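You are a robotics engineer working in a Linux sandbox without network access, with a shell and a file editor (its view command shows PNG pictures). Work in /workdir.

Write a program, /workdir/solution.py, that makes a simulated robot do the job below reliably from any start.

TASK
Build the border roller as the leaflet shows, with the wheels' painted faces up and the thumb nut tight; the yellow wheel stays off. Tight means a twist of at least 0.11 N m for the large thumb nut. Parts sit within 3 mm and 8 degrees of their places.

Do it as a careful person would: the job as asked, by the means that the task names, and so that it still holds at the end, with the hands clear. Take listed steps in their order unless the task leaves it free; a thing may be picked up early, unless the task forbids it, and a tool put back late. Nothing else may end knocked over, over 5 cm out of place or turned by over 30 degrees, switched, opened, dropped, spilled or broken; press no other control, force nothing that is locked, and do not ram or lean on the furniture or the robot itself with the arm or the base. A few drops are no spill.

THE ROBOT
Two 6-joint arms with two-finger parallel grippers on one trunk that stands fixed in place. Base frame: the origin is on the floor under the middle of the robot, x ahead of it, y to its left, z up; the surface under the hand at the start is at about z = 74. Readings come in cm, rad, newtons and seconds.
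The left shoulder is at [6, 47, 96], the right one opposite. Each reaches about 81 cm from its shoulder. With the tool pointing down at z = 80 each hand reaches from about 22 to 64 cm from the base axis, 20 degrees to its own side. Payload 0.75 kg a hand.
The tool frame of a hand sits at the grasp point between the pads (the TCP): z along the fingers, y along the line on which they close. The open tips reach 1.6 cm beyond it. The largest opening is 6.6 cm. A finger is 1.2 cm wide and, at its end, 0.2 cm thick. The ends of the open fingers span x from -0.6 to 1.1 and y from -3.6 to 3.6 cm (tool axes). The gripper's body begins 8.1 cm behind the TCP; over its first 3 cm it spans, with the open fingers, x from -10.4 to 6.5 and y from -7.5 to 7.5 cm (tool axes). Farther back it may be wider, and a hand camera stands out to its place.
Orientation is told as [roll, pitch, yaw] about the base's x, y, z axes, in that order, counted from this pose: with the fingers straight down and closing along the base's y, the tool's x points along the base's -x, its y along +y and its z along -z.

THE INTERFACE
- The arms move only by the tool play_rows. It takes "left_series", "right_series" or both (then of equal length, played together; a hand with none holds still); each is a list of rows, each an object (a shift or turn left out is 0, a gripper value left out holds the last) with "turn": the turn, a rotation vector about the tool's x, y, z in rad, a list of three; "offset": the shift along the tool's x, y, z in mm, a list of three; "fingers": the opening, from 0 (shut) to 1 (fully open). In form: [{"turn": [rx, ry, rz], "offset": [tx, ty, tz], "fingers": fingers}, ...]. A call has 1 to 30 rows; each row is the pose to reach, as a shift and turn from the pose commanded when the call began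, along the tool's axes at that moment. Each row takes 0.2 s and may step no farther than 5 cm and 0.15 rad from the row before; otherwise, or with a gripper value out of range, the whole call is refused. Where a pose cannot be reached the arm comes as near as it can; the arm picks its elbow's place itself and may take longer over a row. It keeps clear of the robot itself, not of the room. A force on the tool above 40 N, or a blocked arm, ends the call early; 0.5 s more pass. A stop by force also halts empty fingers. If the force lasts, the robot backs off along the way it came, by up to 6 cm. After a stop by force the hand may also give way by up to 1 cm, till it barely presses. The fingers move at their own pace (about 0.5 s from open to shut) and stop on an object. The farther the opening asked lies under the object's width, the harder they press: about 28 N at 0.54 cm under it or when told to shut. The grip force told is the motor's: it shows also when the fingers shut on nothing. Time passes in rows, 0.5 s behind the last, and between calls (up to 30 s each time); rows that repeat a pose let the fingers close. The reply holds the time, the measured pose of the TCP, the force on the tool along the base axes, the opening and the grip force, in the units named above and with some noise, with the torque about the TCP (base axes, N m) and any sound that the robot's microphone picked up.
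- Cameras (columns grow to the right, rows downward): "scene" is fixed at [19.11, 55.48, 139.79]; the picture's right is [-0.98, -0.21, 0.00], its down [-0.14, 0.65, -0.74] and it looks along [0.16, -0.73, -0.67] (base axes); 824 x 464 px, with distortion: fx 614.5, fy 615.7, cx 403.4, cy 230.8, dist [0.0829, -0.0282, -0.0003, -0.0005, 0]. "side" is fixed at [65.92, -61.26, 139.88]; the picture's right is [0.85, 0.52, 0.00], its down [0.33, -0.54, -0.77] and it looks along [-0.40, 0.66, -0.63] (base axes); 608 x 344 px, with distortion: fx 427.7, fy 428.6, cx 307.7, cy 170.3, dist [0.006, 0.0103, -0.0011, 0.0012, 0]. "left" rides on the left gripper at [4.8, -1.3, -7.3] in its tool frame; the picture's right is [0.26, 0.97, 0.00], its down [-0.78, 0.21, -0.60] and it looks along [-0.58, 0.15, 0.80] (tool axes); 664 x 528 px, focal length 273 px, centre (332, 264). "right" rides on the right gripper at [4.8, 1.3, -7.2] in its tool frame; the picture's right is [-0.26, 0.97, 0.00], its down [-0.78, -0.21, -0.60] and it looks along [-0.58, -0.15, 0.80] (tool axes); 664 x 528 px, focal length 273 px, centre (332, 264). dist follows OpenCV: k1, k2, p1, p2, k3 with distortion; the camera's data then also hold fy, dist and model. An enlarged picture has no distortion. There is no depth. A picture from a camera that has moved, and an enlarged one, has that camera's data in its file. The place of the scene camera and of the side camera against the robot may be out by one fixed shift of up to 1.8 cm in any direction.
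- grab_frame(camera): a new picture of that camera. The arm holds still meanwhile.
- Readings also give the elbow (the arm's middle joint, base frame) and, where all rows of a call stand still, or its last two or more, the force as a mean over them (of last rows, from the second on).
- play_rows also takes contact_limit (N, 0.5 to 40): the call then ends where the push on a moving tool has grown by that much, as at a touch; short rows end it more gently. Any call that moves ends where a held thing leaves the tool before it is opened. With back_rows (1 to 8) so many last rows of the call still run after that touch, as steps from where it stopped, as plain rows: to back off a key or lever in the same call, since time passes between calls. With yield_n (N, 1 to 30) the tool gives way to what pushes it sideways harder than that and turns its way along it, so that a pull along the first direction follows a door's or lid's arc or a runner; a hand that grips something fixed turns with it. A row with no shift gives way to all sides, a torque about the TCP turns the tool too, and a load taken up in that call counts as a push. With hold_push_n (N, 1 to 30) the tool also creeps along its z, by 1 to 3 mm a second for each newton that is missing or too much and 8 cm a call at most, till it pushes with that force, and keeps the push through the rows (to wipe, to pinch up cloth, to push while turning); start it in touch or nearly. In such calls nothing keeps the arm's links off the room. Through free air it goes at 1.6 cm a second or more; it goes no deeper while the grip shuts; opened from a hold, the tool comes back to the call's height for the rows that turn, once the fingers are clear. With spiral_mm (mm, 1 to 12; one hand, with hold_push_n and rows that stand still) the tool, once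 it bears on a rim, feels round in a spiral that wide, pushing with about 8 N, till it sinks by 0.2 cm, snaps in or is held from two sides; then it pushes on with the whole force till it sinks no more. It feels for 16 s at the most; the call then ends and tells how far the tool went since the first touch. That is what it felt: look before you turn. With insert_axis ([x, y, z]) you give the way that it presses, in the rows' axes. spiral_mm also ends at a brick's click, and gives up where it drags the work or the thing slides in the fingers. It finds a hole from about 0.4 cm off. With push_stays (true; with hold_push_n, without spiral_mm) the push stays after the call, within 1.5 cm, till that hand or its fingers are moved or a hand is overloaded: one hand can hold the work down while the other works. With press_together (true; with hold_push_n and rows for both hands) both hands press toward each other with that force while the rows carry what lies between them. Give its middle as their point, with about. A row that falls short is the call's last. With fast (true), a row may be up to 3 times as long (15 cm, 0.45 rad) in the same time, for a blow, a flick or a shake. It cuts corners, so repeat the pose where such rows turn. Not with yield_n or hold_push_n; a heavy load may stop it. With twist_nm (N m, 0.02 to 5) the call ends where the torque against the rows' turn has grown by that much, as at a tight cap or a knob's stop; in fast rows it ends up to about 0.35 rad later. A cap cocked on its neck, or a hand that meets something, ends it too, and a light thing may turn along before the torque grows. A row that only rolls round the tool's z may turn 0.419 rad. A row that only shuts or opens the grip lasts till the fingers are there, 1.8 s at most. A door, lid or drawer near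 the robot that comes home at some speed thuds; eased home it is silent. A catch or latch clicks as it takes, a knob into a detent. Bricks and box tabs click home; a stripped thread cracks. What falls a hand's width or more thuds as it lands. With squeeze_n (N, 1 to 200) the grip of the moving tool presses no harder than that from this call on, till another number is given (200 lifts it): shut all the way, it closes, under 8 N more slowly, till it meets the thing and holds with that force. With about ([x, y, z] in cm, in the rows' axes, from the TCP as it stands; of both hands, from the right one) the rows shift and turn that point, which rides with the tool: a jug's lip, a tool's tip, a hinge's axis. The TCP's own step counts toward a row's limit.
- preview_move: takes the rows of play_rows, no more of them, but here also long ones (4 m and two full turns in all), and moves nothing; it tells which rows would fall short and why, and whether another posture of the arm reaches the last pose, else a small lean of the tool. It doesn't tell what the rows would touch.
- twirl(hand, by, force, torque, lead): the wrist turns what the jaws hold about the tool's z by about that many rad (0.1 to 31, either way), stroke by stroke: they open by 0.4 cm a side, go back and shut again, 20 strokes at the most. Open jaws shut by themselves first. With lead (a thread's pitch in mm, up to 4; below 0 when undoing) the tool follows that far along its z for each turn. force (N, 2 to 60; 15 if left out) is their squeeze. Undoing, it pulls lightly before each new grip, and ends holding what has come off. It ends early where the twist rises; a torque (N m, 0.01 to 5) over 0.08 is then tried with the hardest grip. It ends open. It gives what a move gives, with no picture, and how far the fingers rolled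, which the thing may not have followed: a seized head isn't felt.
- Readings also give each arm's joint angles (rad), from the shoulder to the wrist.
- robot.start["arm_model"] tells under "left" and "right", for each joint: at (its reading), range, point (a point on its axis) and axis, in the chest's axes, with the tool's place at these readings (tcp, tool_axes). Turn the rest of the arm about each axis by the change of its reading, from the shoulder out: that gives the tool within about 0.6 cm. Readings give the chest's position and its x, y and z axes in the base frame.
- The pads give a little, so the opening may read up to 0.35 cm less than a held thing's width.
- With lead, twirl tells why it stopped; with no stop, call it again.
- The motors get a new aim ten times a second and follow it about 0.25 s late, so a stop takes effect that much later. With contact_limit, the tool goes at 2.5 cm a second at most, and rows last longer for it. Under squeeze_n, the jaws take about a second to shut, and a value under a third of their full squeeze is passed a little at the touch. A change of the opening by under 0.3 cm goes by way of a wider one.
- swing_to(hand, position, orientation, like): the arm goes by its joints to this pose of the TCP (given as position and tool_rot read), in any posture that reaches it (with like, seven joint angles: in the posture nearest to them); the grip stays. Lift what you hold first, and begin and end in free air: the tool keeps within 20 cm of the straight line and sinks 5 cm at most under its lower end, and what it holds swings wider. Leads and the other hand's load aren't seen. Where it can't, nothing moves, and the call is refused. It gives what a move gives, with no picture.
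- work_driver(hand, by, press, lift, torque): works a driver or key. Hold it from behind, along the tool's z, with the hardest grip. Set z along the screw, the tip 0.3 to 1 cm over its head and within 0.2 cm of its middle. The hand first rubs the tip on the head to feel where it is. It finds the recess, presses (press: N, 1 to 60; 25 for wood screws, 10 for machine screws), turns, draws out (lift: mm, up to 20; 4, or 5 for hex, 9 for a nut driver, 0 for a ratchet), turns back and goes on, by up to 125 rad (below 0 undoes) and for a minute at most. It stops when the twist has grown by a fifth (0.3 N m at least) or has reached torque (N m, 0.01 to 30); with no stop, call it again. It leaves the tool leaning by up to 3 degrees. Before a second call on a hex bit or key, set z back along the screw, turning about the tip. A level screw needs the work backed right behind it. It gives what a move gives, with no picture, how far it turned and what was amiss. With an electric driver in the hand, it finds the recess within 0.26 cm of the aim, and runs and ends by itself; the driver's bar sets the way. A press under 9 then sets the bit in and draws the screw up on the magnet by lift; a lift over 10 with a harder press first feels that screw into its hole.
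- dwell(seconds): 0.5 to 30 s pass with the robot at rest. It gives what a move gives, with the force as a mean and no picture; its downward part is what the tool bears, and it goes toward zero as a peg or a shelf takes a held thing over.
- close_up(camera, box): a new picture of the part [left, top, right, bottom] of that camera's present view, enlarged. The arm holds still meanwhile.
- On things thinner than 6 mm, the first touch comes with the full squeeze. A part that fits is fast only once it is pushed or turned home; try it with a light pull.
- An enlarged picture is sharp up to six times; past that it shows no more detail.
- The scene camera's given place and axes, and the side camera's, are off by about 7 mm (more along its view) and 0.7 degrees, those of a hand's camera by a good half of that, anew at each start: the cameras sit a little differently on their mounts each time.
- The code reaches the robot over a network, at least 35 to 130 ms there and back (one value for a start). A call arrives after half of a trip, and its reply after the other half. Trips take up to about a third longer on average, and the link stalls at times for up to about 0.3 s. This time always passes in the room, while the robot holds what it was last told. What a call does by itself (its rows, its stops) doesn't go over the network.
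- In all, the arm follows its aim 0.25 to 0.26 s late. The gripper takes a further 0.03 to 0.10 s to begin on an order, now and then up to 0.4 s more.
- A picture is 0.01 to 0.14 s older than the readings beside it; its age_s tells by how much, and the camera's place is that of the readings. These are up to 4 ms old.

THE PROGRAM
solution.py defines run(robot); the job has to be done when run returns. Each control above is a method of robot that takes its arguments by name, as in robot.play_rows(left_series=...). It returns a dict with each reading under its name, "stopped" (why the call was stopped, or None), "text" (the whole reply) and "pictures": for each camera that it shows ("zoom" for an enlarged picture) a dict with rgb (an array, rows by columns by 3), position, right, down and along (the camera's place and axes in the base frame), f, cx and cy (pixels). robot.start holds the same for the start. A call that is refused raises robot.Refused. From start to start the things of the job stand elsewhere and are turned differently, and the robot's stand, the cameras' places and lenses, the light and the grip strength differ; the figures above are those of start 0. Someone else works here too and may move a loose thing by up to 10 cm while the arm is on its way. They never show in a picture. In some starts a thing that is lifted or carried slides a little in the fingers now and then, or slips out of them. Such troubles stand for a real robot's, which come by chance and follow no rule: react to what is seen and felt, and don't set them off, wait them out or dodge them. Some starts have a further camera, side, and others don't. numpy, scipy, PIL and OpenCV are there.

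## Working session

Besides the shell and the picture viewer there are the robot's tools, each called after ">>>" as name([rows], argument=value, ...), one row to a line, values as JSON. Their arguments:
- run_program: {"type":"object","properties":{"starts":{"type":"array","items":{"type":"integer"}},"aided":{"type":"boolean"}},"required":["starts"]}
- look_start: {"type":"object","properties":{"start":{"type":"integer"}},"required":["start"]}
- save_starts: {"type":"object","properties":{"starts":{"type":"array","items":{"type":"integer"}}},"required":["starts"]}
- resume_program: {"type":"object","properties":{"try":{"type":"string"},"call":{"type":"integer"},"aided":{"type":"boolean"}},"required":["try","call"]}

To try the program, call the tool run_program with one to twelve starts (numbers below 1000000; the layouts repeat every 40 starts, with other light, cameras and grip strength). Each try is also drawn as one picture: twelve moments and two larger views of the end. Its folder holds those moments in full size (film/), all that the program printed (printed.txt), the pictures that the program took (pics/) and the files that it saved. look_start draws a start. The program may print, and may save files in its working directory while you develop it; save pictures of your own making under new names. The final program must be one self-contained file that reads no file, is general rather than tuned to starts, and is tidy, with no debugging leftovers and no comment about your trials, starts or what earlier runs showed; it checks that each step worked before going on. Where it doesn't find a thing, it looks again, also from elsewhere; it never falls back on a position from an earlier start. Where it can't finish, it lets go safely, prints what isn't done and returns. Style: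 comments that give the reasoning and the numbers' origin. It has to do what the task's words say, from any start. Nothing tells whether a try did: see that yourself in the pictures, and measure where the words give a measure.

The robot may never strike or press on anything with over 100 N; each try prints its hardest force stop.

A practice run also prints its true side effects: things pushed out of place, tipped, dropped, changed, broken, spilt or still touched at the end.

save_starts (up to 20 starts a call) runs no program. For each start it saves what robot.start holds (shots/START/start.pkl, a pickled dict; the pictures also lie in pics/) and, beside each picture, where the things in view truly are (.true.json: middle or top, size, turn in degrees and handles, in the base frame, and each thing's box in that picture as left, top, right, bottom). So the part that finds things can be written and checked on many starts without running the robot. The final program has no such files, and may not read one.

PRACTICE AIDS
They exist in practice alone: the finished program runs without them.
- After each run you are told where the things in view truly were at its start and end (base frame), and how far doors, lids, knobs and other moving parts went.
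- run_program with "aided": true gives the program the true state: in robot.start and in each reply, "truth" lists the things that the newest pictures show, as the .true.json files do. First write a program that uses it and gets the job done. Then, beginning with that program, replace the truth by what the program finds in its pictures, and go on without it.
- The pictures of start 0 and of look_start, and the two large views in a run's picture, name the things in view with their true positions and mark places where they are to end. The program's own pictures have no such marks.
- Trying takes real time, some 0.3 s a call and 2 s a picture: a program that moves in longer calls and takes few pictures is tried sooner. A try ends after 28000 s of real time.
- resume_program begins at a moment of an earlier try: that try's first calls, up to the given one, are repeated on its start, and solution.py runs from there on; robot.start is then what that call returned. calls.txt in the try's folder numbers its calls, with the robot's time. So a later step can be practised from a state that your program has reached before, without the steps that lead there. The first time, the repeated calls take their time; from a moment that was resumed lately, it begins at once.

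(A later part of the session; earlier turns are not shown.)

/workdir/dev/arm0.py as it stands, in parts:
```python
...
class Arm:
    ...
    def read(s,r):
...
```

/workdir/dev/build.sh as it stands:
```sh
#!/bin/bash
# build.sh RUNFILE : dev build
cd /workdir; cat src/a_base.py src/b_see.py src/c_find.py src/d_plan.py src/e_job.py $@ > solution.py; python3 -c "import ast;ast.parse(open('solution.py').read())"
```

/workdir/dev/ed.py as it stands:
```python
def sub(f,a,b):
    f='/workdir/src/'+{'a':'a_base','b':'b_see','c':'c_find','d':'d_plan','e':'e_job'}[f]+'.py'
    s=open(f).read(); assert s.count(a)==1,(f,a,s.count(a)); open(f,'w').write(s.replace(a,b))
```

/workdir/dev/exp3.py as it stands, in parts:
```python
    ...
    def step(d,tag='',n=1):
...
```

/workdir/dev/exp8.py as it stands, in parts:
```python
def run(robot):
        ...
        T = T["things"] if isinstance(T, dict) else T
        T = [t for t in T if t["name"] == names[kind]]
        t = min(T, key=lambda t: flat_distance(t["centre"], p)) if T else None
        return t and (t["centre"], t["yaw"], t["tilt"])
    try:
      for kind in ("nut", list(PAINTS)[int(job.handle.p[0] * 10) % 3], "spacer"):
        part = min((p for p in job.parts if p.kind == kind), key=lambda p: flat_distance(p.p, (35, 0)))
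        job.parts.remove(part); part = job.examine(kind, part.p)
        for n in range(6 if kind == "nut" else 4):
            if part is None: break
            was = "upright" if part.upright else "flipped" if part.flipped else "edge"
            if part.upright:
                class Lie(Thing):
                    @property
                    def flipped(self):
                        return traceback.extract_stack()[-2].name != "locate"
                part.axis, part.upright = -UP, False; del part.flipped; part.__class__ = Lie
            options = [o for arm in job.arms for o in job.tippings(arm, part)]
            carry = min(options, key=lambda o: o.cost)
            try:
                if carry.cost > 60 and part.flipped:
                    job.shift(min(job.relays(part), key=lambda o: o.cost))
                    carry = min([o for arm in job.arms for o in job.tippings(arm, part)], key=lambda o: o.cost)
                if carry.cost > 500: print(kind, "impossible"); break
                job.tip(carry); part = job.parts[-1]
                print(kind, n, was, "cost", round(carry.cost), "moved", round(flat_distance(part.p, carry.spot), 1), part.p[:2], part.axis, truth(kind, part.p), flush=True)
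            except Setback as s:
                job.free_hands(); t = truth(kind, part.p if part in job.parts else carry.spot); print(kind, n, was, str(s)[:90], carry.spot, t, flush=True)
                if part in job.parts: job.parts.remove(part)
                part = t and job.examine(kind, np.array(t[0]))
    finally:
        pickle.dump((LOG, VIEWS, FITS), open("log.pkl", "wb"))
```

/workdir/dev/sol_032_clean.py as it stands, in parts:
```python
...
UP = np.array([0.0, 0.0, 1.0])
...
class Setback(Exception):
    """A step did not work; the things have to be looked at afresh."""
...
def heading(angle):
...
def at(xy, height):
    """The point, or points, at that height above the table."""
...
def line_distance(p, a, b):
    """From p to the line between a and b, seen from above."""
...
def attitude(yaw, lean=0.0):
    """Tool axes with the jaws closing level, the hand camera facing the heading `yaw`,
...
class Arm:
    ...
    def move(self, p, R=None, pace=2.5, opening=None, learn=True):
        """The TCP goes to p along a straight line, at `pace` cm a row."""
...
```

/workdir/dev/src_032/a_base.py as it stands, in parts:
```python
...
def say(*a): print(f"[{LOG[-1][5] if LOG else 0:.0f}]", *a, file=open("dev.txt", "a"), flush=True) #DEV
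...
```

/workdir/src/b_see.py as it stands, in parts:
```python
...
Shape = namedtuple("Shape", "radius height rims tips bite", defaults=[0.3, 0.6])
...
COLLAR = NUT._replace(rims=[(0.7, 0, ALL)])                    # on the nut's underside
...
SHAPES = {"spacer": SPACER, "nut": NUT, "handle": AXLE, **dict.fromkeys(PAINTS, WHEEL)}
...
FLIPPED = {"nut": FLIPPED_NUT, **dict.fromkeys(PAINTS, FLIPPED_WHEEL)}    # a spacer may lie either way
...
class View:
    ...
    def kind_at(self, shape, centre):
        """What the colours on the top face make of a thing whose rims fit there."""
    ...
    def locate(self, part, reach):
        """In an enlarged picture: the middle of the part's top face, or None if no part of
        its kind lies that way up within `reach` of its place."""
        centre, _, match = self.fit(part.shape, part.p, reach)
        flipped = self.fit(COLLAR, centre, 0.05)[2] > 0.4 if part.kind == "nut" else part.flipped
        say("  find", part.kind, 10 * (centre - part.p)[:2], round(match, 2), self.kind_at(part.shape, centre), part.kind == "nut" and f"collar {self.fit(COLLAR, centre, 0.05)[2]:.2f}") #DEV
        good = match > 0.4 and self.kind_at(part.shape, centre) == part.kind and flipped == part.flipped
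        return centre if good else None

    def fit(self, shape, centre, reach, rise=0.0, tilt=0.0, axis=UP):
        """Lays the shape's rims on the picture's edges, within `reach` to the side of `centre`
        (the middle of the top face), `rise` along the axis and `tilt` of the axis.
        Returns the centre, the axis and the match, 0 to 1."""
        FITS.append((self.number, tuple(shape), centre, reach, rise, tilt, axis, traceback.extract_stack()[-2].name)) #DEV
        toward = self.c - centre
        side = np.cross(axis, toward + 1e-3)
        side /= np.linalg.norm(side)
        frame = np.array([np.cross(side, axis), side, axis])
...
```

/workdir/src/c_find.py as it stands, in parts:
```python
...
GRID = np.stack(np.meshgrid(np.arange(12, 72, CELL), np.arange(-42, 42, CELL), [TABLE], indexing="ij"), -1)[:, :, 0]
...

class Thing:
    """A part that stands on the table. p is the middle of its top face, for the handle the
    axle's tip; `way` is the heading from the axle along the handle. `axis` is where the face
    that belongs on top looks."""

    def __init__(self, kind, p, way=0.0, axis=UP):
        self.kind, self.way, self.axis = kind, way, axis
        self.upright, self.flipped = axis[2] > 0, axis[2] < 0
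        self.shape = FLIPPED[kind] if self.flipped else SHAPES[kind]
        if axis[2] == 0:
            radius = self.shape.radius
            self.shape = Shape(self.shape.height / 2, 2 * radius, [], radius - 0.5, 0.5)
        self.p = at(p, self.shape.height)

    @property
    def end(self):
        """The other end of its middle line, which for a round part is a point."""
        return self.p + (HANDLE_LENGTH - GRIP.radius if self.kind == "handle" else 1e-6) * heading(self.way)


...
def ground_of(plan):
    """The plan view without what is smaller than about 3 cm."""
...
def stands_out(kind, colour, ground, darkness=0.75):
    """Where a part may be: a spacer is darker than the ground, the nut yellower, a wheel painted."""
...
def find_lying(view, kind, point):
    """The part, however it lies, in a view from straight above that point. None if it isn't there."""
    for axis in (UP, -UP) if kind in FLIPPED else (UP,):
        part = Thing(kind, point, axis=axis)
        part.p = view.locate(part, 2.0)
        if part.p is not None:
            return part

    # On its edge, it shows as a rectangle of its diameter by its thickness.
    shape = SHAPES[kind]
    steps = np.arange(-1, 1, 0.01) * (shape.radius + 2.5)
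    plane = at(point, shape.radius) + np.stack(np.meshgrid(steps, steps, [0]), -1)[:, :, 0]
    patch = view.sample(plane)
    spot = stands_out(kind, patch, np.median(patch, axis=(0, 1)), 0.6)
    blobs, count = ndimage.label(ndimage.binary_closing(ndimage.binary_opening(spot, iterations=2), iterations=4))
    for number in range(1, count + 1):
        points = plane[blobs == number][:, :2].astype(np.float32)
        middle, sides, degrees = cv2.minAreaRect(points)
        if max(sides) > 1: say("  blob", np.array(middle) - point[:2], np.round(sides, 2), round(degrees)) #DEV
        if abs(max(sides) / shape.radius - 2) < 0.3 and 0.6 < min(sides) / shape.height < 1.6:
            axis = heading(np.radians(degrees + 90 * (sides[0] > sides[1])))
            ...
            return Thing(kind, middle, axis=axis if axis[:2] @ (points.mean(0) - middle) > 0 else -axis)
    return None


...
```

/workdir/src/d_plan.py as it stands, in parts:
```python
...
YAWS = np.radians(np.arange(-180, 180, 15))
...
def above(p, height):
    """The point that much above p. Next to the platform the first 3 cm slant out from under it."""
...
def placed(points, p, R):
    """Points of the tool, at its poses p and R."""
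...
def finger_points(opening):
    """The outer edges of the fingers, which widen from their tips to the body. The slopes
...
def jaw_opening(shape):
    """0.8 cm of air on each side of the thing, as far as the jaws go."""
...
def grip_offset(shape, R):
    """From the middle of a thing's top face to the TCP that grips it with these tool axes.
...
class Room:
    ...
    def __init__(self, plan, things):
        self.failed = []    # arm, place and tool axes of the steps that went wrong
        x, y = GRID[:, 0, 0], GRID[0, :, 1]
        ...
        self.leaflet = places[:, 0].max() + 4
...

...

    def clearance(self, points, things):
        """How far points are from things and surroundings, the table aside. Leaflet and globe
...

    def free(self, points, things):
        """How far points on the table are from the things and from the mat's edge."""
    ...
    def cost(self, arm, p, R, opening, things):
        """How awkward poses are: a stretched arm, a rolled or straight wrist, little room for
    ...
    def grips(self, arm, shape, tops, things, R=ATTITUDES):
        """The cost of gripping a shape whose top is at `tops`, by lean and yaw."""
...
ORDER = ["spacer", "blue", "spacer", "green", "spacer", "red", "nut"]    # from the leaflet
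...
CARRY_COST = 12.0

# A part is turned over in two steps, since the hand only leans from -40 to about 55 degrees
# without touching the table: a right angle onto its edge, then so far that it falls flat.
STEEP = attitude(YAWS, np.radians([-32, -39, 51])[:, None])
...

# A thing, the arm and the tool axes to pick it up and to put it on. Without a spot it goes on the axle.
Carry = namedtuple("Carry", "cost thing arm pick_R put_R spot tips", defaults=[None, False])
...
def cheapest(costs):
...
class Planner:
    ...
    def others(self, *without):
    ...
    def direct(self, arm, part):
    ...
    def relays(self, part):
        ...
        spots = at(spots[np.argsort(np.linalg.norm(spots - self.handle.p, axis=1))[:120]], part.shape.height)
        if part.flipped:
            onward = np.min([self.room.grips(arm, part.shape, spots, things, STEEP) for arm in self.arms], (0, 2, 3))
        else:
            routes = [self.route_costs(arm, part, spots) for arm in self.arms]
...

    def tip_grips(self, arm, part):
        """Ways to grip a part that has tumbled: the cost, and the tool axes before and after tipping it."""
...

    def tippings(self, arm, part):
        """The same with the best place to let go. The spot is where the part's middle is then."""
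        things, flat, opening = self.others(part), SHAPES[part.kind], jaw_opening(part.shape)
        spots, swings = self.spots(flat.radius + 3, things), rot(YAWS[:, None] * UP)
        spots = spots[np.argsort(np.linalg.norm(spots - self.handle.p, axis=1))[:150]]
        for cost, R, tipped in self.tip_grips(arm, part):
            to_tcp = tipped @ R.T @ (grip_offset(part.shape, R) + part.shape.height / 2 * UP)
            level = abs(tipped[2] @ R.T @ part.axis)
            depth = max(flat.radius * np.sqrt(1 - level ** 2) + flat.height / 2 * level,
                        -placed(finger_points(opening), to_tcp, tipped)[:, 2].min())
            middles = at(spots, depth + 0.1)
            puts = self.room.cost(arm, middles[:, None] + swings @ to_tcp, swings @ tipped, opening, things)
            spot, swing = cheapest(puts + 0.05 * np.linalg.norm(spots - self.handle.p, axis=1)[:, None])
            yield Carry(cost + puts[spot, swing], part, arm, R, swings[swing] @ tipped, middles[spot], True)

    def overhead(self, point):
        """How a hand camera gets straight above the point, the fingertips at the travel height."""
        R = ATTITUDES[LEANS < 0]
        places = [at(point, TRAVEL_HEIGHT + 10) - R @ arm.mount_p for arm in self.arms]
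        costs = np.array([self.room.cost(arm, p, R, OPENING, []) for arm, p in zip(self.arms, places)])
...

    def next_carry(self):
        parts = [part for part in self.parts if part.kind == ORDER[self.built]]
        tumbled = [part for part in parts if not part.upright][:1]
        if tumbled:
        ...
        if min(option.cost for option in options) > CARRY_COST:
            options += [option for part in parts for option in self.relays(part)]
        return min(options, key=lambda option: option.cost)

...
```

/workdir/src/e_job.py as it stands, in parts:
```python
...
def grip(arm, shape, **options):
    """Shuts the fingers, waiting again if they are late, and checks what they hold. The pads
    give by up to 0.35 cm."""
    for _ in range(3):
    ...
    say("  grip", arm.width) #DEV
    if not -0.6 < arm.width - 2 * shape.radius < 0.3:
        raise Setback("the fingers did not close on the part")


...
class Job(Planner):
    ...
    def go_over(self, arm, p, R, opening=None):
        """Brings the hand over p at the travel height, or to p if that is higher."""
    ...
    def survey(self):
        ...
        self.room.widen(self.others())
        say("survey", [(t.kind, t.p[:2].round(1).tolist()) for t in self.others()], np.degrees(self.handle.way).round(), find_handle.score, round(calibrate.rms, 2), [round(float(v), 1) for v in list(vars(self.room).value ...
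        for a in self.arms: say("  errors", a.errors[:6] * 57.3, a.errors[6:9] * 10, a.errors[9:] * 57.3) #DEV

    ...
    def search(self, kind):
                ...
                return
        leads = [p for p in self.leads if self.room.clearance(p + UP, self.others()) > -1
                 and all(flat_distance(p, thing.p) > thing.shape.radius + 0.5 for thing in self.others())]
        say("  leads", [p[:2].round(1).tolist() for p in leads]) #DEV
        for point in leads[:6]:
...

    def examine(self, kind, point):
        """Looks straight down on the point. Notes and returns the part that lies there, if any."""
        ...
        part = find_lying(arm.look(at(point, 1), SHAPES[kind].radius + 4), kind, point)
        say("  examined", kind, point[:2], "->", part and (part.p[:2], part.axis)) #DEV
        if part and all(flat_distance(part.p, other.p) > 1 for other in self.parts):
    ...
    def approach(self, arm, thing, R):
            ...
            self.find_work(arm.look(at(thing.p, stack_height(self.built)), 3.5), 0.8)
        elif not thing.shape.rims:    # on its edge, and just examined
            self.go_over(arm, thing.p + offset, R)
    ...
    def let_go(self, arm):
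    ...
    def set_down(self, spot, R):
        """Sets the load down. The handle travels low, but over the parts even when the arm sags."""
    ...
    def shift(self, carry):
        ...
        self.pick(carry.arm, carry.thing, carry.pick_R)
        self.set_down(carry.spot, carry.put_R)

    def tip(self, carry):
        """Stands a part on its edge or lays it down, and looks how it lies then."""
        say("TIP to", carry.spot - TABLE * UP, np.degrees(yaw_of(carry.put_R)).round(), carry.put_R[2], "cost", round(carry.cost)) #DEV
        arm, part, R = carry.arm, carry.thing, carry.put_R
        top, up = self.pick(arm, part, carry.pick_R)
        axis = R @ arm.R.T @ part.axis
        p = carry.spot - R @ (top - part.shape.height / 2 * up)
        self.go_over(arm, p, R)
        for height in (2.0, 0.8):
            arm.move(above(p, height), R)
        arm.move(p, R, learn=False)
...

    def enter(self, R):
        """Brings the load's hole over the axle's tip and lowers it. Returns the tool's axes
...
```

>>> run_program(starts=[22,35,4,13], aided=true)

```text
start 22: the program ran to its end; ended at 530 s after 328 calls; force stops 0; side effects: none; picture: runs/034_start22/film.png
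truly, at the start (base frame, cm): roller handle middle [31.5, -4.5, 79.1], turned -155.0 degrees; black spacer middle [20.8, 12.8, 74.4], turned 71.0 degrees; blue wave wheel middle [48.0, -1.3, 74.8], turned -34.0 degrees; black spacer middle [45.0, 18.4, 74.4], turned 16.0 degrees; green tree wheel middle [27.7, -16.2, 74.8], turned -46.0 degrees; black spacer middle [38.2, 7.0, 74.4], turned -110.0 degrees; red hill wheel middle [27.8, 8.5, 74.8], turned 33.0 degrees; large thumb nut middle [31.3, 17.8, 74.7], turned -45.0 degrees; green globe segment middle [38.8, -35.3, 79.9], turned -90.0 degrees; purple globe segment middle [47.0, -35.3, 79.9], turned -90.0 degrees; red globe segment middle [30.6, -35.3, 79.9], turned -90.0 degrees; drying board middle [34.7, -35.0, 74.9], turned -90.0 degrees; yellow road wheel middle [45.7, -12.0, 74.8], turned -129.0 degrees; blue globe segment middle [22.4, -35.3, 79.9], turned -90.0 degrees; globe pillar middle [38.2, -45.5, 84.0], turned -180.0 degrees; leaflet middle [64.8, -5.7, 87.3], turned -93.0 degrees
truly, at the end (base frame, cm): roller handle middle [31.5, -4.5, 79.1], turned -155.0 degrees; black spacer middle [20.8, 12.8, 74.4], turned 71.0 degrees; blue wave wheel middle [37.5, -13.1, 74.8], turned 129.0 degrees; black spacer middle [45.9, 12.3, 74.4], turned 16.0 degrees; green tree wheel middle [27.7, -16.2, 74.8], turned -46.0 degrees; black spacer middle [34.2, 12.5, 74.9], turned 91.0 degrees; red hill wheel middle [27.8, 8.5, 74.8], turned 33.0 degrees; large thumb nut middle [38.2, 16.3, 74.7], turned 113.0 degrees; red globe segment middle [30.6, -35.3, 79.9], turned -90.0 degrees; blue globe segment middle [22.4, -35.3, 79.9], turned -90.0 degrees; yellow road wheel middle [45.7, -12.0, 74.8],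 turned -129.0 degrees; green globe segment middle [38.8, -35.3, 79.9], turned -90.0 degrees; leaflet middle [64.8, -5.7, 87.3], turned -93.0 degrees; drying board middle [34.7, -35.0, 74.9], turned -90.0 degrees; model hut middle [38.8, 42.8, 75.3], turned 180.0 degrees; purple globe segment middle [47.0, -35.3, 79.9], turned -90.0 degrees
nut 0 upright cost 1 moved 0.2 [44.03  9.79] [ 0.5  -0.87 -0.  ] ([44.2, 10.1, 75.2], -149.0, 90)
nut 1 edge cost 3 moved 0.4 [38.25 12.33] [-0. -0. -1.] ([38.3, 12.6, 74.7], 108.0, 180)
nut 2 flipped cost 2 moved 0.2 [44.17  9.94] [ 0.49 -0.87 -0.  ] ([44.2, 10.3, 75.2], 31.0, 90)
nut 3 edge cost 3 moved 0.7 [38.66 16.12] [0. 0. 1.] ([38.2, 16.4, 74.9], 103.0, 38)
nut 4 upright the nut part is not where or as it was [34.   12.   75.41] ([38.2, 16.4, 74.9], 103.0, 38)
blue 0 upright cost 1 moved 0.7 [ 35.45 -12.5 ] [-0.51  0.86  0.  ] ([35.9, -12.2, 76.5], 32.0, 90)
blue 1 edge cost 1 moved 1.4 [ 37.22 -12.58] [-0. -0. -1.] ([37.7, -12.3, 74.8], 76.0, 180)
blue 2 flipped cost 1 moved 0.3 [ 36.31 -16.05] [-1.  0.  0.] ([36.8, -15.7, 76.6], 90.0, 90)
blue 3 edge cost 1 moved 1.8 [ 37.09 -13.42] [0. 0. 1.] ([37.5, -13.1, 74.8], 129.0, 0)
spacer 0 upright cost 2 moved 0.1 [34.05 12.  ] [-1. -0. -0.] ([34.0, 12.2, 74.9], -90.0, 90)
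spacer 1 edge cost 2 moved 0.8 [38.78 15.72] [ 0.86 -0.51 -0.  ] ([41.5, 12.7, 74.4], 23.0, 0)
spacer 2 edge the fingers do not get to the part [38.   16.   75.57] ([41.5, 12.7, 74.4], 23.0, 0)
spacer 3 upright cost 2 moved 0.4 [34.26 12.28] [-1. -0. -0.] ([34.2, 12.5, 74.9], 91.0, 90)

start 35: the program ran to its end; ended at 495 s after 277 calls; force stops 0; side effects: none; picture: runs/034_start35/film.png
truly, at the start (base frame, cm): roller handle middle [58.8, 3.8, 79.1], turned 80.0 degrees; black spacer middle [37.0, -23.9, 74.4], turned -72.0 degrees; blue wave wheel middle [33.0, 3.6, 74.8], turned -156.0 degrees; black spacer middle [36.4, -13.9, 74.4], turned 64.0 degrees; green tree wheel middle [52.6, -28.1, 74.8], turned 166.0 degrees; black spacer middle [42.5, -26.2, 74.4], turned 64.0 degrees; red hill wheel middle [50.0, 1.4, 74.8], turned 146.0 degrees; large thumb nut middle [37.9, -30.8, 74.7], turned -105.0 degrees; blue globe segment middle [32.4, -40.3, 79.9], turned -90.0 degrees; red globe segment middle [40.6, -40.3, 79.9], turned -90.0 degrees; yellow road wheel middle [55.7, -17.0, 74.8], turned -129.0 degrees; green globe segment middle [48.8, -40.3, 79.9], turned -90.0 degrees; drying board middle [44.7, -40.0, 74.9], turned -90.0 degrees; model hut middle [48.8, 37.8, 75.3], turned 180.0 degrees; purple globe segment middle [57.0, -40.3, 79.9], turned -90.0 degrees
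truly, at the end (base frame, cm): roller handle middle [58.8, 3.8, 79.1], turned 80.0 degrees; black spacer middle [37.0, -23.9, 74.4], turned -72.0 degrees; blue wave wheel middle [49.0, -7.6, 75.5], turned 153.0 degrees; black spacer middle [40.0, 11.7, 74.9], turned 150.0 degrees; green tree wheel middle [52.6, -28.1, 74.8], turned 166.0 degrees; black spacer middle [42.5, -26.2, 74.4], turned 64.0 degrees; red hill wheel middle [50.0, 1.4, 74.8], turned 146.0 degrees; large thumb nut middle [46.2, -9.6, 74.7], turned 6.0 degrees; model hut middle [48.8, 37.8, 75.3], turned 180.0 degrees; blue globe segment middle [32.4, -40.3, 79.9], turned -90.0 degrees; red globe segment middle [40.6, -40.3, 79.9], turned -90.0 degrees; lighthouse tower middle [50.8, 43.4, 76.2], turned -175.0 degrees; yellow road wheel middle [55.7, -17.0, 74.8], turned -129.0 degrees; green globe segment middle [48.8, -40.3, 79.9], turned -90.0 degrees; drying board middle [44.7, -40.0, 74.9], turned -90.0 degrees; long sand layer middle [44.0, 47.4, 74.5], turned -90.0 degrees
nut 0 upright cost 1 moved 0.1 [52.12 -8.03] [0.49 0.87 0.  ] ([51.9, -8.5, 75.2], -29.0, 90)
nut 1 edge cost 22 moved 0.5 [47.87 -8.5 ] [-0. -0. -1.] ([47.7, -8.9, 74.7], 88.0, 180)
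nut 2 flipped cost 2 moved 0.3 [52.16 -7.8 ] [0.47 0.88 0.  ] ([51.9, -8.2, 75.2], -30.0, 90)
nut 3 edge the nut part did not stay where it was put [48.   -8.   75.69] ([47.9, -8.3, 74.9], 1.0, 38)
blue 0 upright cost 1 moved 1.6 [51.11 -6.91] [ 0.83 -0.55 -0.  ] ([50.9, -7.3, 76.6], -124.0, 90)
blue 1 edge cost 4 moved 1.2 [49.28 -7.04] [-0. -0. -1.] ([49.0, -7.6, 75.5], 153.0, 162)
blue 2 flipped the blue part is not where or as it was [ 44.  -14.   76.7] ([49.0, -7.6, 75.5], 153.0, 162)
blue 3 flipped the blue part is not where or as it was [ 46.  -10.   76.7] ([49.0, -7.6, 75.5], 153.0, 162)
spacer 0 upright the spacer part is not where or as it was [44.  -2.  75.1] ([32.6, -10.1, 74.4], 56.0, 0)
spacer 1 upright cost 2 moved 0.3 [44.3  -1.89] [0.87 0.49 0.  ] ([44.0, -2.3, 74.9], -61.0, 90)
spacer 2 edge cost 5 moved 0.2 [43.88 -1.89] [0. 0. 1.] ([43.8, -2.3, 74.4], -97.0, 180)
spacer 3 upright cost 3 moved 0.2 [40.12 12.22] [0.47 0.88 0.  ] ([40.0, 11.7, 74.9], 150.0, 90)

start 4: the program ran to its end; ended at 567 s after 332 calls; force stops 0; side effects: none; picture: runs/034_start4/film.png
truly, at the start (base frame, cm): roller handle middle [40.5, -11.7, 79.1], turned -167.0 degrees; black spacer middle [33.1, 15.0, 74.4], turned -75.0 degrees; blue wave wheel middle [46.2, 11.4, 74.8], turned -49.0 degrees; black spacer middle [35.7, 4.6, 74.4], turned 93.0 degrees; green tree wheel middle [35.7, -27.4, 74.8], turned 41.0 degrees; black spacer middle [49.3, -21.2, 74.4], turned -173.0 degrees; red hill wheel middle [39.4, -0.7, 74.8], turned 0.0 degrees; large thumb nut middle [34.6, -19.2, 74.7], turned 150.0 degrees; blue globe segment middle [32.4, -40.3, 79.9], turned -90.0 degrees; red globe segment middle [40.6, -40.3, 79.9], turned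 -90.0 degrees; green globe segment middle [48.8, -40.3, 79.9], turned -90.0 degrees; yellow road wheel middle [55.7, -17.0, 74.8], turned -129.0 degrees; drying board middle [44.7, -40.0, 74.9], turned -90.0 degrees; purple globe segment middle [57.0, -40.3, 79.9], turned -90.0 degrees; leaflet middle [72.1, -7.0, 87.3], turned -94.0 degrees; globe pillar middle [48.2, -50.5, 84.0], turned 180.0 degrees
truly, at the end (base frame, cm): roller handle middle [40.5, -11.7, 79.1], turned -167.0 degrees; black spacer middle [33.1, 15.0, 74.4], turned -75.0 degrees; blue wave wheel middle [47.7, -2.1, 76.6], turned 15.0 degrees; black spacer middle [41.6, 5.9, 74.4], turned 77.0 degrees; green tree wheel middle [35.7, -27.4, 74.8], turned 41.0 degrees; black spacer middle [49.3, -21.2, 74.4], turned -173.0 degrees; red hill wheel middle [39.4, -0.7, 74.8], turned 0.0 degrees; large thumb nut middle [53.9, -25.7, 75.2], turned -89.0 degrees; blue globe segment middle [32.4, -40.3, 79.9], turned -90.0 degrees; yellow road wheel middle [55.7, -17.0, 74.8], turned -129.0 degrees; red globe segment middle [40.6, -40.3, 79.9], turned -90.0 degrees; leaflet middle [72.1, -7.0, 87.3], turned -94.0 degrees; model hut middle [48.8, 37.8, 75.3], turned 180.0 degrees; green globe segment middle [48.8, -40.3, 79.9], turned -90.0 degrees; drying board middle [44.7, -40.0, 74.9], turned -90.0 degrees; south cap middle [34.7, -53.0, 79.3], turned -90.0 degrees
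nut 0 upright cost 2 moved 0.3 [ 54.28 -25.98] [ 1. -0. -0.] ([54.0, -25.8, 75.2], -90.0, 90)
nut 1 edge cost 0 moved 0.8 [33.65 -5.3 ] [-0. -0. -1.] ([33.3, -5.2, 74.7], -66.0, 180)
nut 2 flipped the right arm did not arrive (stopped in row 7 (right hand): the held thing left the tool; [ 54.   -26.    75.35] ([33.8, -4.6, 74.7], -68.0, 180)
nut 3 flipped cost 2 moved 0.1 [ 54.13 -26.06] [1. 0. 0.] ([53.8, -25.9, 75.2], 90.0, 90)
nut 4 edge cost 0 moved 0.7 [33.48 -5.57] [0. 0. 1.] ([33.1, -5.5, 74.7], -23.0, 0)
nut 5 upright cost 2 moved 0.1 [ 54.13 -25.94] [1. 0. 0.] ([53.9, -25.7, 75.2], -89.0, 90)
blue 0 upright cost 1 moved 0.1 [47.91 -2.04] [ 0.25 -0.97 -0.  ] ([47.6, -1.9, 76.6], -165.0, 90)
blue 1 edge cost 16 moved 1.2 [40.82  7.78] [-0. -0. -1.] ([40.5, 7.8, 74.8], -65.0, 180)
blue 2 flipped the left arm did not arrive (stopped in row 7 (left hand): the held thing left the tool; t [48.  -2.  76.7] ([40.1, 8.5, 74.8], -64.0, 180)
blue 3 flipped cost 1 moved 0.4 [48.   -2.37] [ 0.26 -0.96 -0.  ] ([47.7, -2.1, 76.6], 15.0, 90)
spacer 0 upright cost 2 moved 0.3 [ 30.13 -20.24] [-0.26 -0.97 -0.  ] ([29.8, -20.0, 74.9], 165.0, 90)
spacer 1 edge cost 1 moved 0.1 [34.11 -6.08] [0. 0. 1.] ([33.7, -6.0, 74.4], -110.0, 180)
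spacer 2 upright cost 2 moved 0.2 [34.11  4.22] [0.71 0.71 0.  ] ([33.8, 4.2, 74.9], 135.0, 90)
spacer 3 edge cost 0 moved 0.1 [41.88  5.93] [0. 0. 1.] ([41.6, 5.9, 74.4], 77.0, 0)

start 13: the program ran to its end; ended at 531 s after 329 calls; force stops 0; side effects: none; picture: runs/034_start13/film.png
truly, at the start (base frame, cm): roller handle middle [34.0, 2.8, 79.1], turned -10.0 degrees; black spacer middle [45.6, 12.8, 74.4], turned 86.0 degrees; blue wave wheel middle [55.6, 20.0, 74.8], turned 88.0 degrees; black spacer middle [33.7, 15.3, 74.4], turned -63.0 degrees; green tree wheel middle [28.5, -9.5, 74.8], turned -134.0 degrees; black spacer middle [34.8, -20.9, 74.4], turned 2.0 degrees; red hill wheel middle [48.8, 2.5, 74.8], turned 107.0 degrees; large thumb nut middle [29.3, 21.2, 74.7], turned -20.0 degrees; red globe segment middle [35.6, -30.3, 79.9], turned -90.0 degrees; blue globe segment middle [27.4, -30.3, 79.9], turned -90.0 degrees; green globe segment middle [43.8, -30.3, 79.9], turned -90.0 degrees; drying board middle [39.7, -30.0, 74.9], turned -90.0 degrees; yellow road wheel middle [50.7, -7.0, 74.8], turned -129.0 degrees; purple globe segment middle [52.0, -30.3, 79.9], turned -90.0 degrees; globe pillar middle [43.2, -40.5, 84.0], turned 180.0 degrees; model hut middle [43.8, 47.8, 75.3], turned 180.0 degrees
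truly, at the end (base frame, cm): roller handle middle [34.0, 2.8, 79.1], turned -10.0 degrees; black spacer middle [45.6, 12.8, 74.4], turned 86.0 degrees; blue wave wheel middle [39.6, 19.2, 76.6], turned 23.0 degrees; black spacer middle [32.0, 15.7, 74.4], turned 39.0 degrees; green tree wheel middle [28.5, -9.5, 74.8], turned -134.0 degrees; black spacer middle [34.8, -20.9, 74.4], turned 2.0 degrees; red hill wheel middle [48.8, 2.5, 74.8], turned 107.0 degrees; large thumb nut middle [26.6, 12.3, 74.7], turned -86.0 degrees; blue globe segment middle [27.4, -30.3, 79.9], turned -90.0 degrees; red globe segment middle [35.6, -30.3, 79.9], turned -90.0 degrees; yellow road wheel middle [50.7, -7.0, 74.8], turned -129.0 degrees; green globe segment middle [43.8, -30.3, 79.9], turned -90.0 degrees; south cap middle [29.7, -43.0, 79.3], turned -90.0 degrees; globe pillar middle [43.2, -40.5, 84.0], turned 180.0 degrees; drying board middle [39.7, -30.0, 74.9], turned -90.0 degrees; model hut middle [43.8, 47.8, 75.3], turned 180.0 degrees
nut 0 upright cost 1 moved 0.2 [33.92  9.85] [ 0.26 -0.97 -0.  ] ([34.0, 9.7, 75.2], 15.0, 90)
nut 1 edge cost 4 moved 0.6 [39.38 17.81] [-0. -0. -1.] None
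nut 2 flipped cost 2 moved 0.4 [34.38 10.16] [ 0.24 -0.97 -0.  ] ([34.5, 10.0, 75.2], 15.0, 90)
nut 3 edge cost 4 moved 0.5 [33.71 21.56] [0. 0. 1.] ([33.8, 21.3, 74.7], 78.0, 0)
nut 4 upright cost 1 moved 0.6 [34.55 10.02] [ 0.25 -0.97 -0.  ] ([34.6, 9.9, 75.2], 14.0, 90)
nut 5 edge cost 4 moved 0.7 [26.55 12.5 ] [-0. -0. -1.] None
blue 0 upright cost 1 moved 0.3 [28.12 19.72] [-0.86  0.5   0.  ] None
blue 1 edge cost 2 moved 1.8 [24.86 18.55] [-0. -0. -1.] None
blue 2 flipped the left arm did not arrive (stopped in row 7 (left hand): the held thing left the tool; t [40.  18.  76.7] ([26.3, 14.9, 75.6], 92.0, 161)
blue 3 flipped cost 2 moved 1.6 [39.44 19.53] [ 0.4  -0.92 -0.  ] ([39.6, 19.2, 76.6], 23.0, 90)
spacer 0 upright cost 2 moved 0.2 [31.98 11.79] [ 0.24 -0.97 -0.  ] ([32.0, 11.8, 74.9], -165.0, 90)
spacer 1 edge cost 6 moved 0.2 [32.16 16.07] [0. 0. 1.] ([32.2, 15.9, 74.4], 116.0, 180)
spacer 2 upright cost 2 moved 0.3 [34.31 11.88] [-1. -0. -0.] ([34.3, 11.7, 74.9], -90.0, 90)
spacer 3 edge cost 6 moved 0.2 [31.88 15.89] [0. 0. 1.] ([32.0, 15.7, 74.4], 39.0, 0)
```

```bash
cd /workdir/dev; python3 - <<'EOF'
from ed import sub
def between(f,a,b):
    s=open('../src/'+{'a':'a_base','b':'b_see','c':'c_find','d':'d_plan','e':'e_job'}[f]+'.py').read()
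    i=s.index(a);return s[i:s.index(b,i)]
sub('c',between('c','class Thing:','    @property'),'''class Thing:
    """A thing on the table. p is the middle of its top, for the handle the axle's tip. `way` is
    the heading along the handle, or that of the proper top face of a part on its edge. A part
    that has slipped from the fingers may lie "flipped", "on edge" or "askew"."""

    def __init__(self, kind, p, way=0.0, lie="upright"):
        self.kind, self.way, self.lie = kind, way, lie
        self.shape = FLIPPED[kind] if lie == "flipped" else SHAPES[kind]
        if lie == "on edge":
            self.shape = Shape(self.shape.radius, 2 * self.shape.radius, [], self.shape.radius - 0.8, 0.45)
        elif lie == "askew":
            self.shape = self.shape._replace(rims=[])
        self.p = at(p, self.shape.height)

''')
sub('b',between('b','        flipped = self.fit(COLLAR','    def fit(self'),'''        say("  find", part.kind, 10 * (centre - part.p)[:2], round(match, 2), self.kind_at(part.shape, centre), part.kind == "nut" and f"collar {self.fit(COLLAR, centre, 0.05)[2]:.2f}") #DEV
        if part.kind == "nut" and (self.fit(COLLAR, centre, 0.05)[2] > 0.4) != (part.lie == "flipped"):
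            return None
        return centre if match > 0.4 and self.kind_at(part.shape, centre) == part.kind else None

''')
sub('c',between('c','    for axis in (UP, -UP)','        part.p = view'),'''    for lie in ("upright", "flipped") if kind in FLIPPED else ("upright",):
        part = Thing(kind, point, lie=lie)
''')
sub('c',between('c','        if abs(max(sides) / shape.radius','    return None'),'''        if abs(max(sides) / shape.radius - 2) < 0.3 and min(sides) > 0.6 * shape.height:
            way = np.radians(degrees + 90 * (sides[0] > sides[1]))
            # The nut's bulk lies towards its top. A wheel's top is not told from here.
            way += np.pi * (heading(way)[:2] @ (points.mean(0) - middle) < 0)
            return Thing(kind, middle, way, "on edge" if min(sides) < shape.height + 0.5 else "askew")
''')
sub('d',between('d','# A part is turned over','# A thing, the arm'),'''# The hand leans from -40 to about 58 degrees before it meets the table, so a part is turned over
# in two steps, by way of its edge. These are the leans before and after a step. To stand, the
# part needs a right angle; from its edge it settles flat if 25 degrees are left.
RIGHT_ANGLES = np.radians([(-39, 51), (-32, 58), (51, -39)])
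LAYINGS = np.vstack([RIGHT_ANGLES, np.radians([(-24, 51), (-12, 53), (26, -39)])])

''')
sub('d','''        if part.flipped:
            onward = np.min([self.room.grips(arm, part.shape, spots, things, STEEP) for arm in self.arms], (0, 2, 3))
''','''        if part.lie != "upright":
            steep = attitude(YAWS, RIGHT_ANGLES[:, :1])
            onward = np.min([self.room.grips(arm, part.shape, spots, things, steep) for arm in self.arms], (0, 2, 3))
''')
sub('d',between('d','    def tip_grips','    def overhead'),'''    def tippings(self, arm, part):
        """Ways to tip a part about the line on which the jaws close. The spot is where its
        middle is let go: with the part, or else the fingers, just off the table."""
        things, flat, opening = self.others(part), SHAPES[part.kind], jaw_opening(part.shape)
        spots = self.spots(flat.radius + 3, things)
        spots = spots[np.argsort(np.linalg.norm(spots - self.handle.p, axis=1))[:120]]
        for before, after in {"flipped": RIGHT_ANGLES, "on edge": LAYINGS}.get(part.lie, []):
            picks = attitude(YAWS if part.lie == "flipped" else [part.way + np.pi * (after < before)], before)
            costs = self.room.grips(arm, part.shape, part.p, things, picks)
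            R, puts = picks[costs.argmin()], attitude(YAWS, after)
            to_tcp = puts @ R.T @ (grip_offset(part.shape, R) + part.shape.height / 2 * UP)
            left = np.pi / 2 - abs(after - before)
            depth = flat.radius if part.lie == "flipped" else flat.radius * np.sin(left) + flat.height / 2 * np.cos(left)
            middles = at(spots, 0.1 + max(depth, -placed(finger_points(opening), to_tcp, puts)[..., 2].min()))
            totals = costs.min() + 10 * left + self.room.cost(arm, middles[:, None] + to_tcp, puts, opening, things)
            spot, yaw = cheapest(totals + 0.05 * np.linalg.norm(spots - self.handle.p, axis=1)[:, None])
            yield Carry(totals[spot, yaw], part, arm, R, puts[yaw], middles[spot], True)

''')
sub('d',between('d','        tumbled = [','            options += [option for part'),'''        tumbled = [part for part in parts if part.lie != "upright"]
        if tumbled:
            parts = tumbled[:1]
            options = [option for arm in self.arms for option in self.tippings(arm, *parts)]
        else:
            options = [self.direct(arm, part) for part in parts for arm in self.arms]
        if not any(option.cost < CARRY_COST for option in options):
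''')
sub('e','''    give by up to 0.35 cm."""''','''    give by up to 0.35 cm. A thing whose rims were not seen may be caught any way round."""''')
sub('e','''    if not -0.6 < arm.width - 2 * shape.radius < 0.3:''','''    if not (2 * shape.radius - 0.6 if shape.rims else 0.4) < arm.width < 2 * shape.radius + 0.3:''')
sub('e','''        elif not thing.shape.rims:    # on its edge, and just examined''','''        elif not thing.shape.rims:    # it has just been examined''')
sub('e','''        self.set_down(carry.spot, carry.put_R)
''','''        self.set_down(carry.spot, carry.put_R)
        if carry.thing.lie != "upright":
            self.look_after(carry.thing, carry.spot)

    def look_after(self, part, spot):
        """Looks how a part lies that was let go at that spot."""
        self.parts.remove(part)
        found = self.examine(part.kind, spot)
        if found is None:
            raise Setback(f"the {part.kind} part did not stay where it was put")
        return found
''')
sub('e',between('e','        axis = R @ arm.R.T @ part.axis','    def enter('),'''        if arm.width < 2 * part.shape.radius - 0.6:
            raise Setback(f"the {part.kind} part has turned in the fingers")
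        under = R @ -up
        p = carry.spot - R @ (top - part.shape.height / 2 * up)
        self.go_over(arm, p, R)
        for height in (2.0, 0.8, 0):
            arm.move(above(p, height), R, learn=height > 0)
        say("  tipped", 10 * (arm.p - p)) #DEV
        self.let_go(arm)
        found = self.look_after(part, carry.spot)
        if part.lie == "flipped" and heading(found.way) @ under < 0:
            found.way += np.pi

''')
sub('e','(part.p[:2], part.axis)','(part.p[:2], part.lie, np.degrees(part.way).round())')
sub('e',between('e','        leads = [p for p in self.leads','        say("  leads"'),'''        leads = [p for p in self.leads if self.room.is_new(kind, p, self.others())]
''')
sub('d','''        self.failed = []    # arm''','''        self.first_plan = plan
        self.failed = []    # arm''')
sub('d','''    def clearance(self, points''','''    def is_new(self, kind, point, things):
        """Whether a spot of that kind's colour is neither a known thing nor, off the mat, part
        of what has stood there all along."""
        spots = stands_out(kind, self.first_plan, ground_of(self.first_plan))
        there = spots[np.linalg.norm(GRID - point, axis=-1) < SHAPES[kind].radius].mean() > 0.15
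        return (self.clearance(point + UP, []) > -3 and (self.free(point, []) > 0 or not there)
                and all(line_distance(point, thing.p, thing.end) > thing.shape.radius + 0.5 for thing in things))

    def clearance(self, points''')
sub('e','''for v in list(vars(self.room).values())[1:]]''','''for v in list(vars(self.room).values())[2:]]''')
EOF
python3 - <<'EOF'
s=open('/workdir/dev/exp8.py').read()
a=s.index('            was = ');b=s.index('            try:\n                if carry')
s=s[:a]+'''            was = part.lie
            if was == "upright":
                class Lie(Thing):
                    @property
                    def lie(self):
                        return "upright" if traceback.extract_stack()[-2].name == "locate" else "flipped"
                del part.lie; part.__class__ = Lie
            job.built = ORDER.index(kind); carry = job.next_carry(); job.built = 0
'''+s[b:]
a=s.index('                if carry.cost > 60');b=s.index('                if carry.cost > 500')
s=s[:a]+s[b:]
s=s.replace('job.tip(carry); part','(job.tip if carry.tips else job.shift)(carry); part').replace('part.axis,','carry.tips, np.degrees(np.arcsin(-carry.pick_R[2,0])).round(), part.lie,').replace('6 if kind == "nut" else 4','8 if kind == "nut" else 4')
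open('/workdir/dev/exp8.py','w').write(s)
EOF
./build.sh dev/exp8.py
```

```text
(no output)
```

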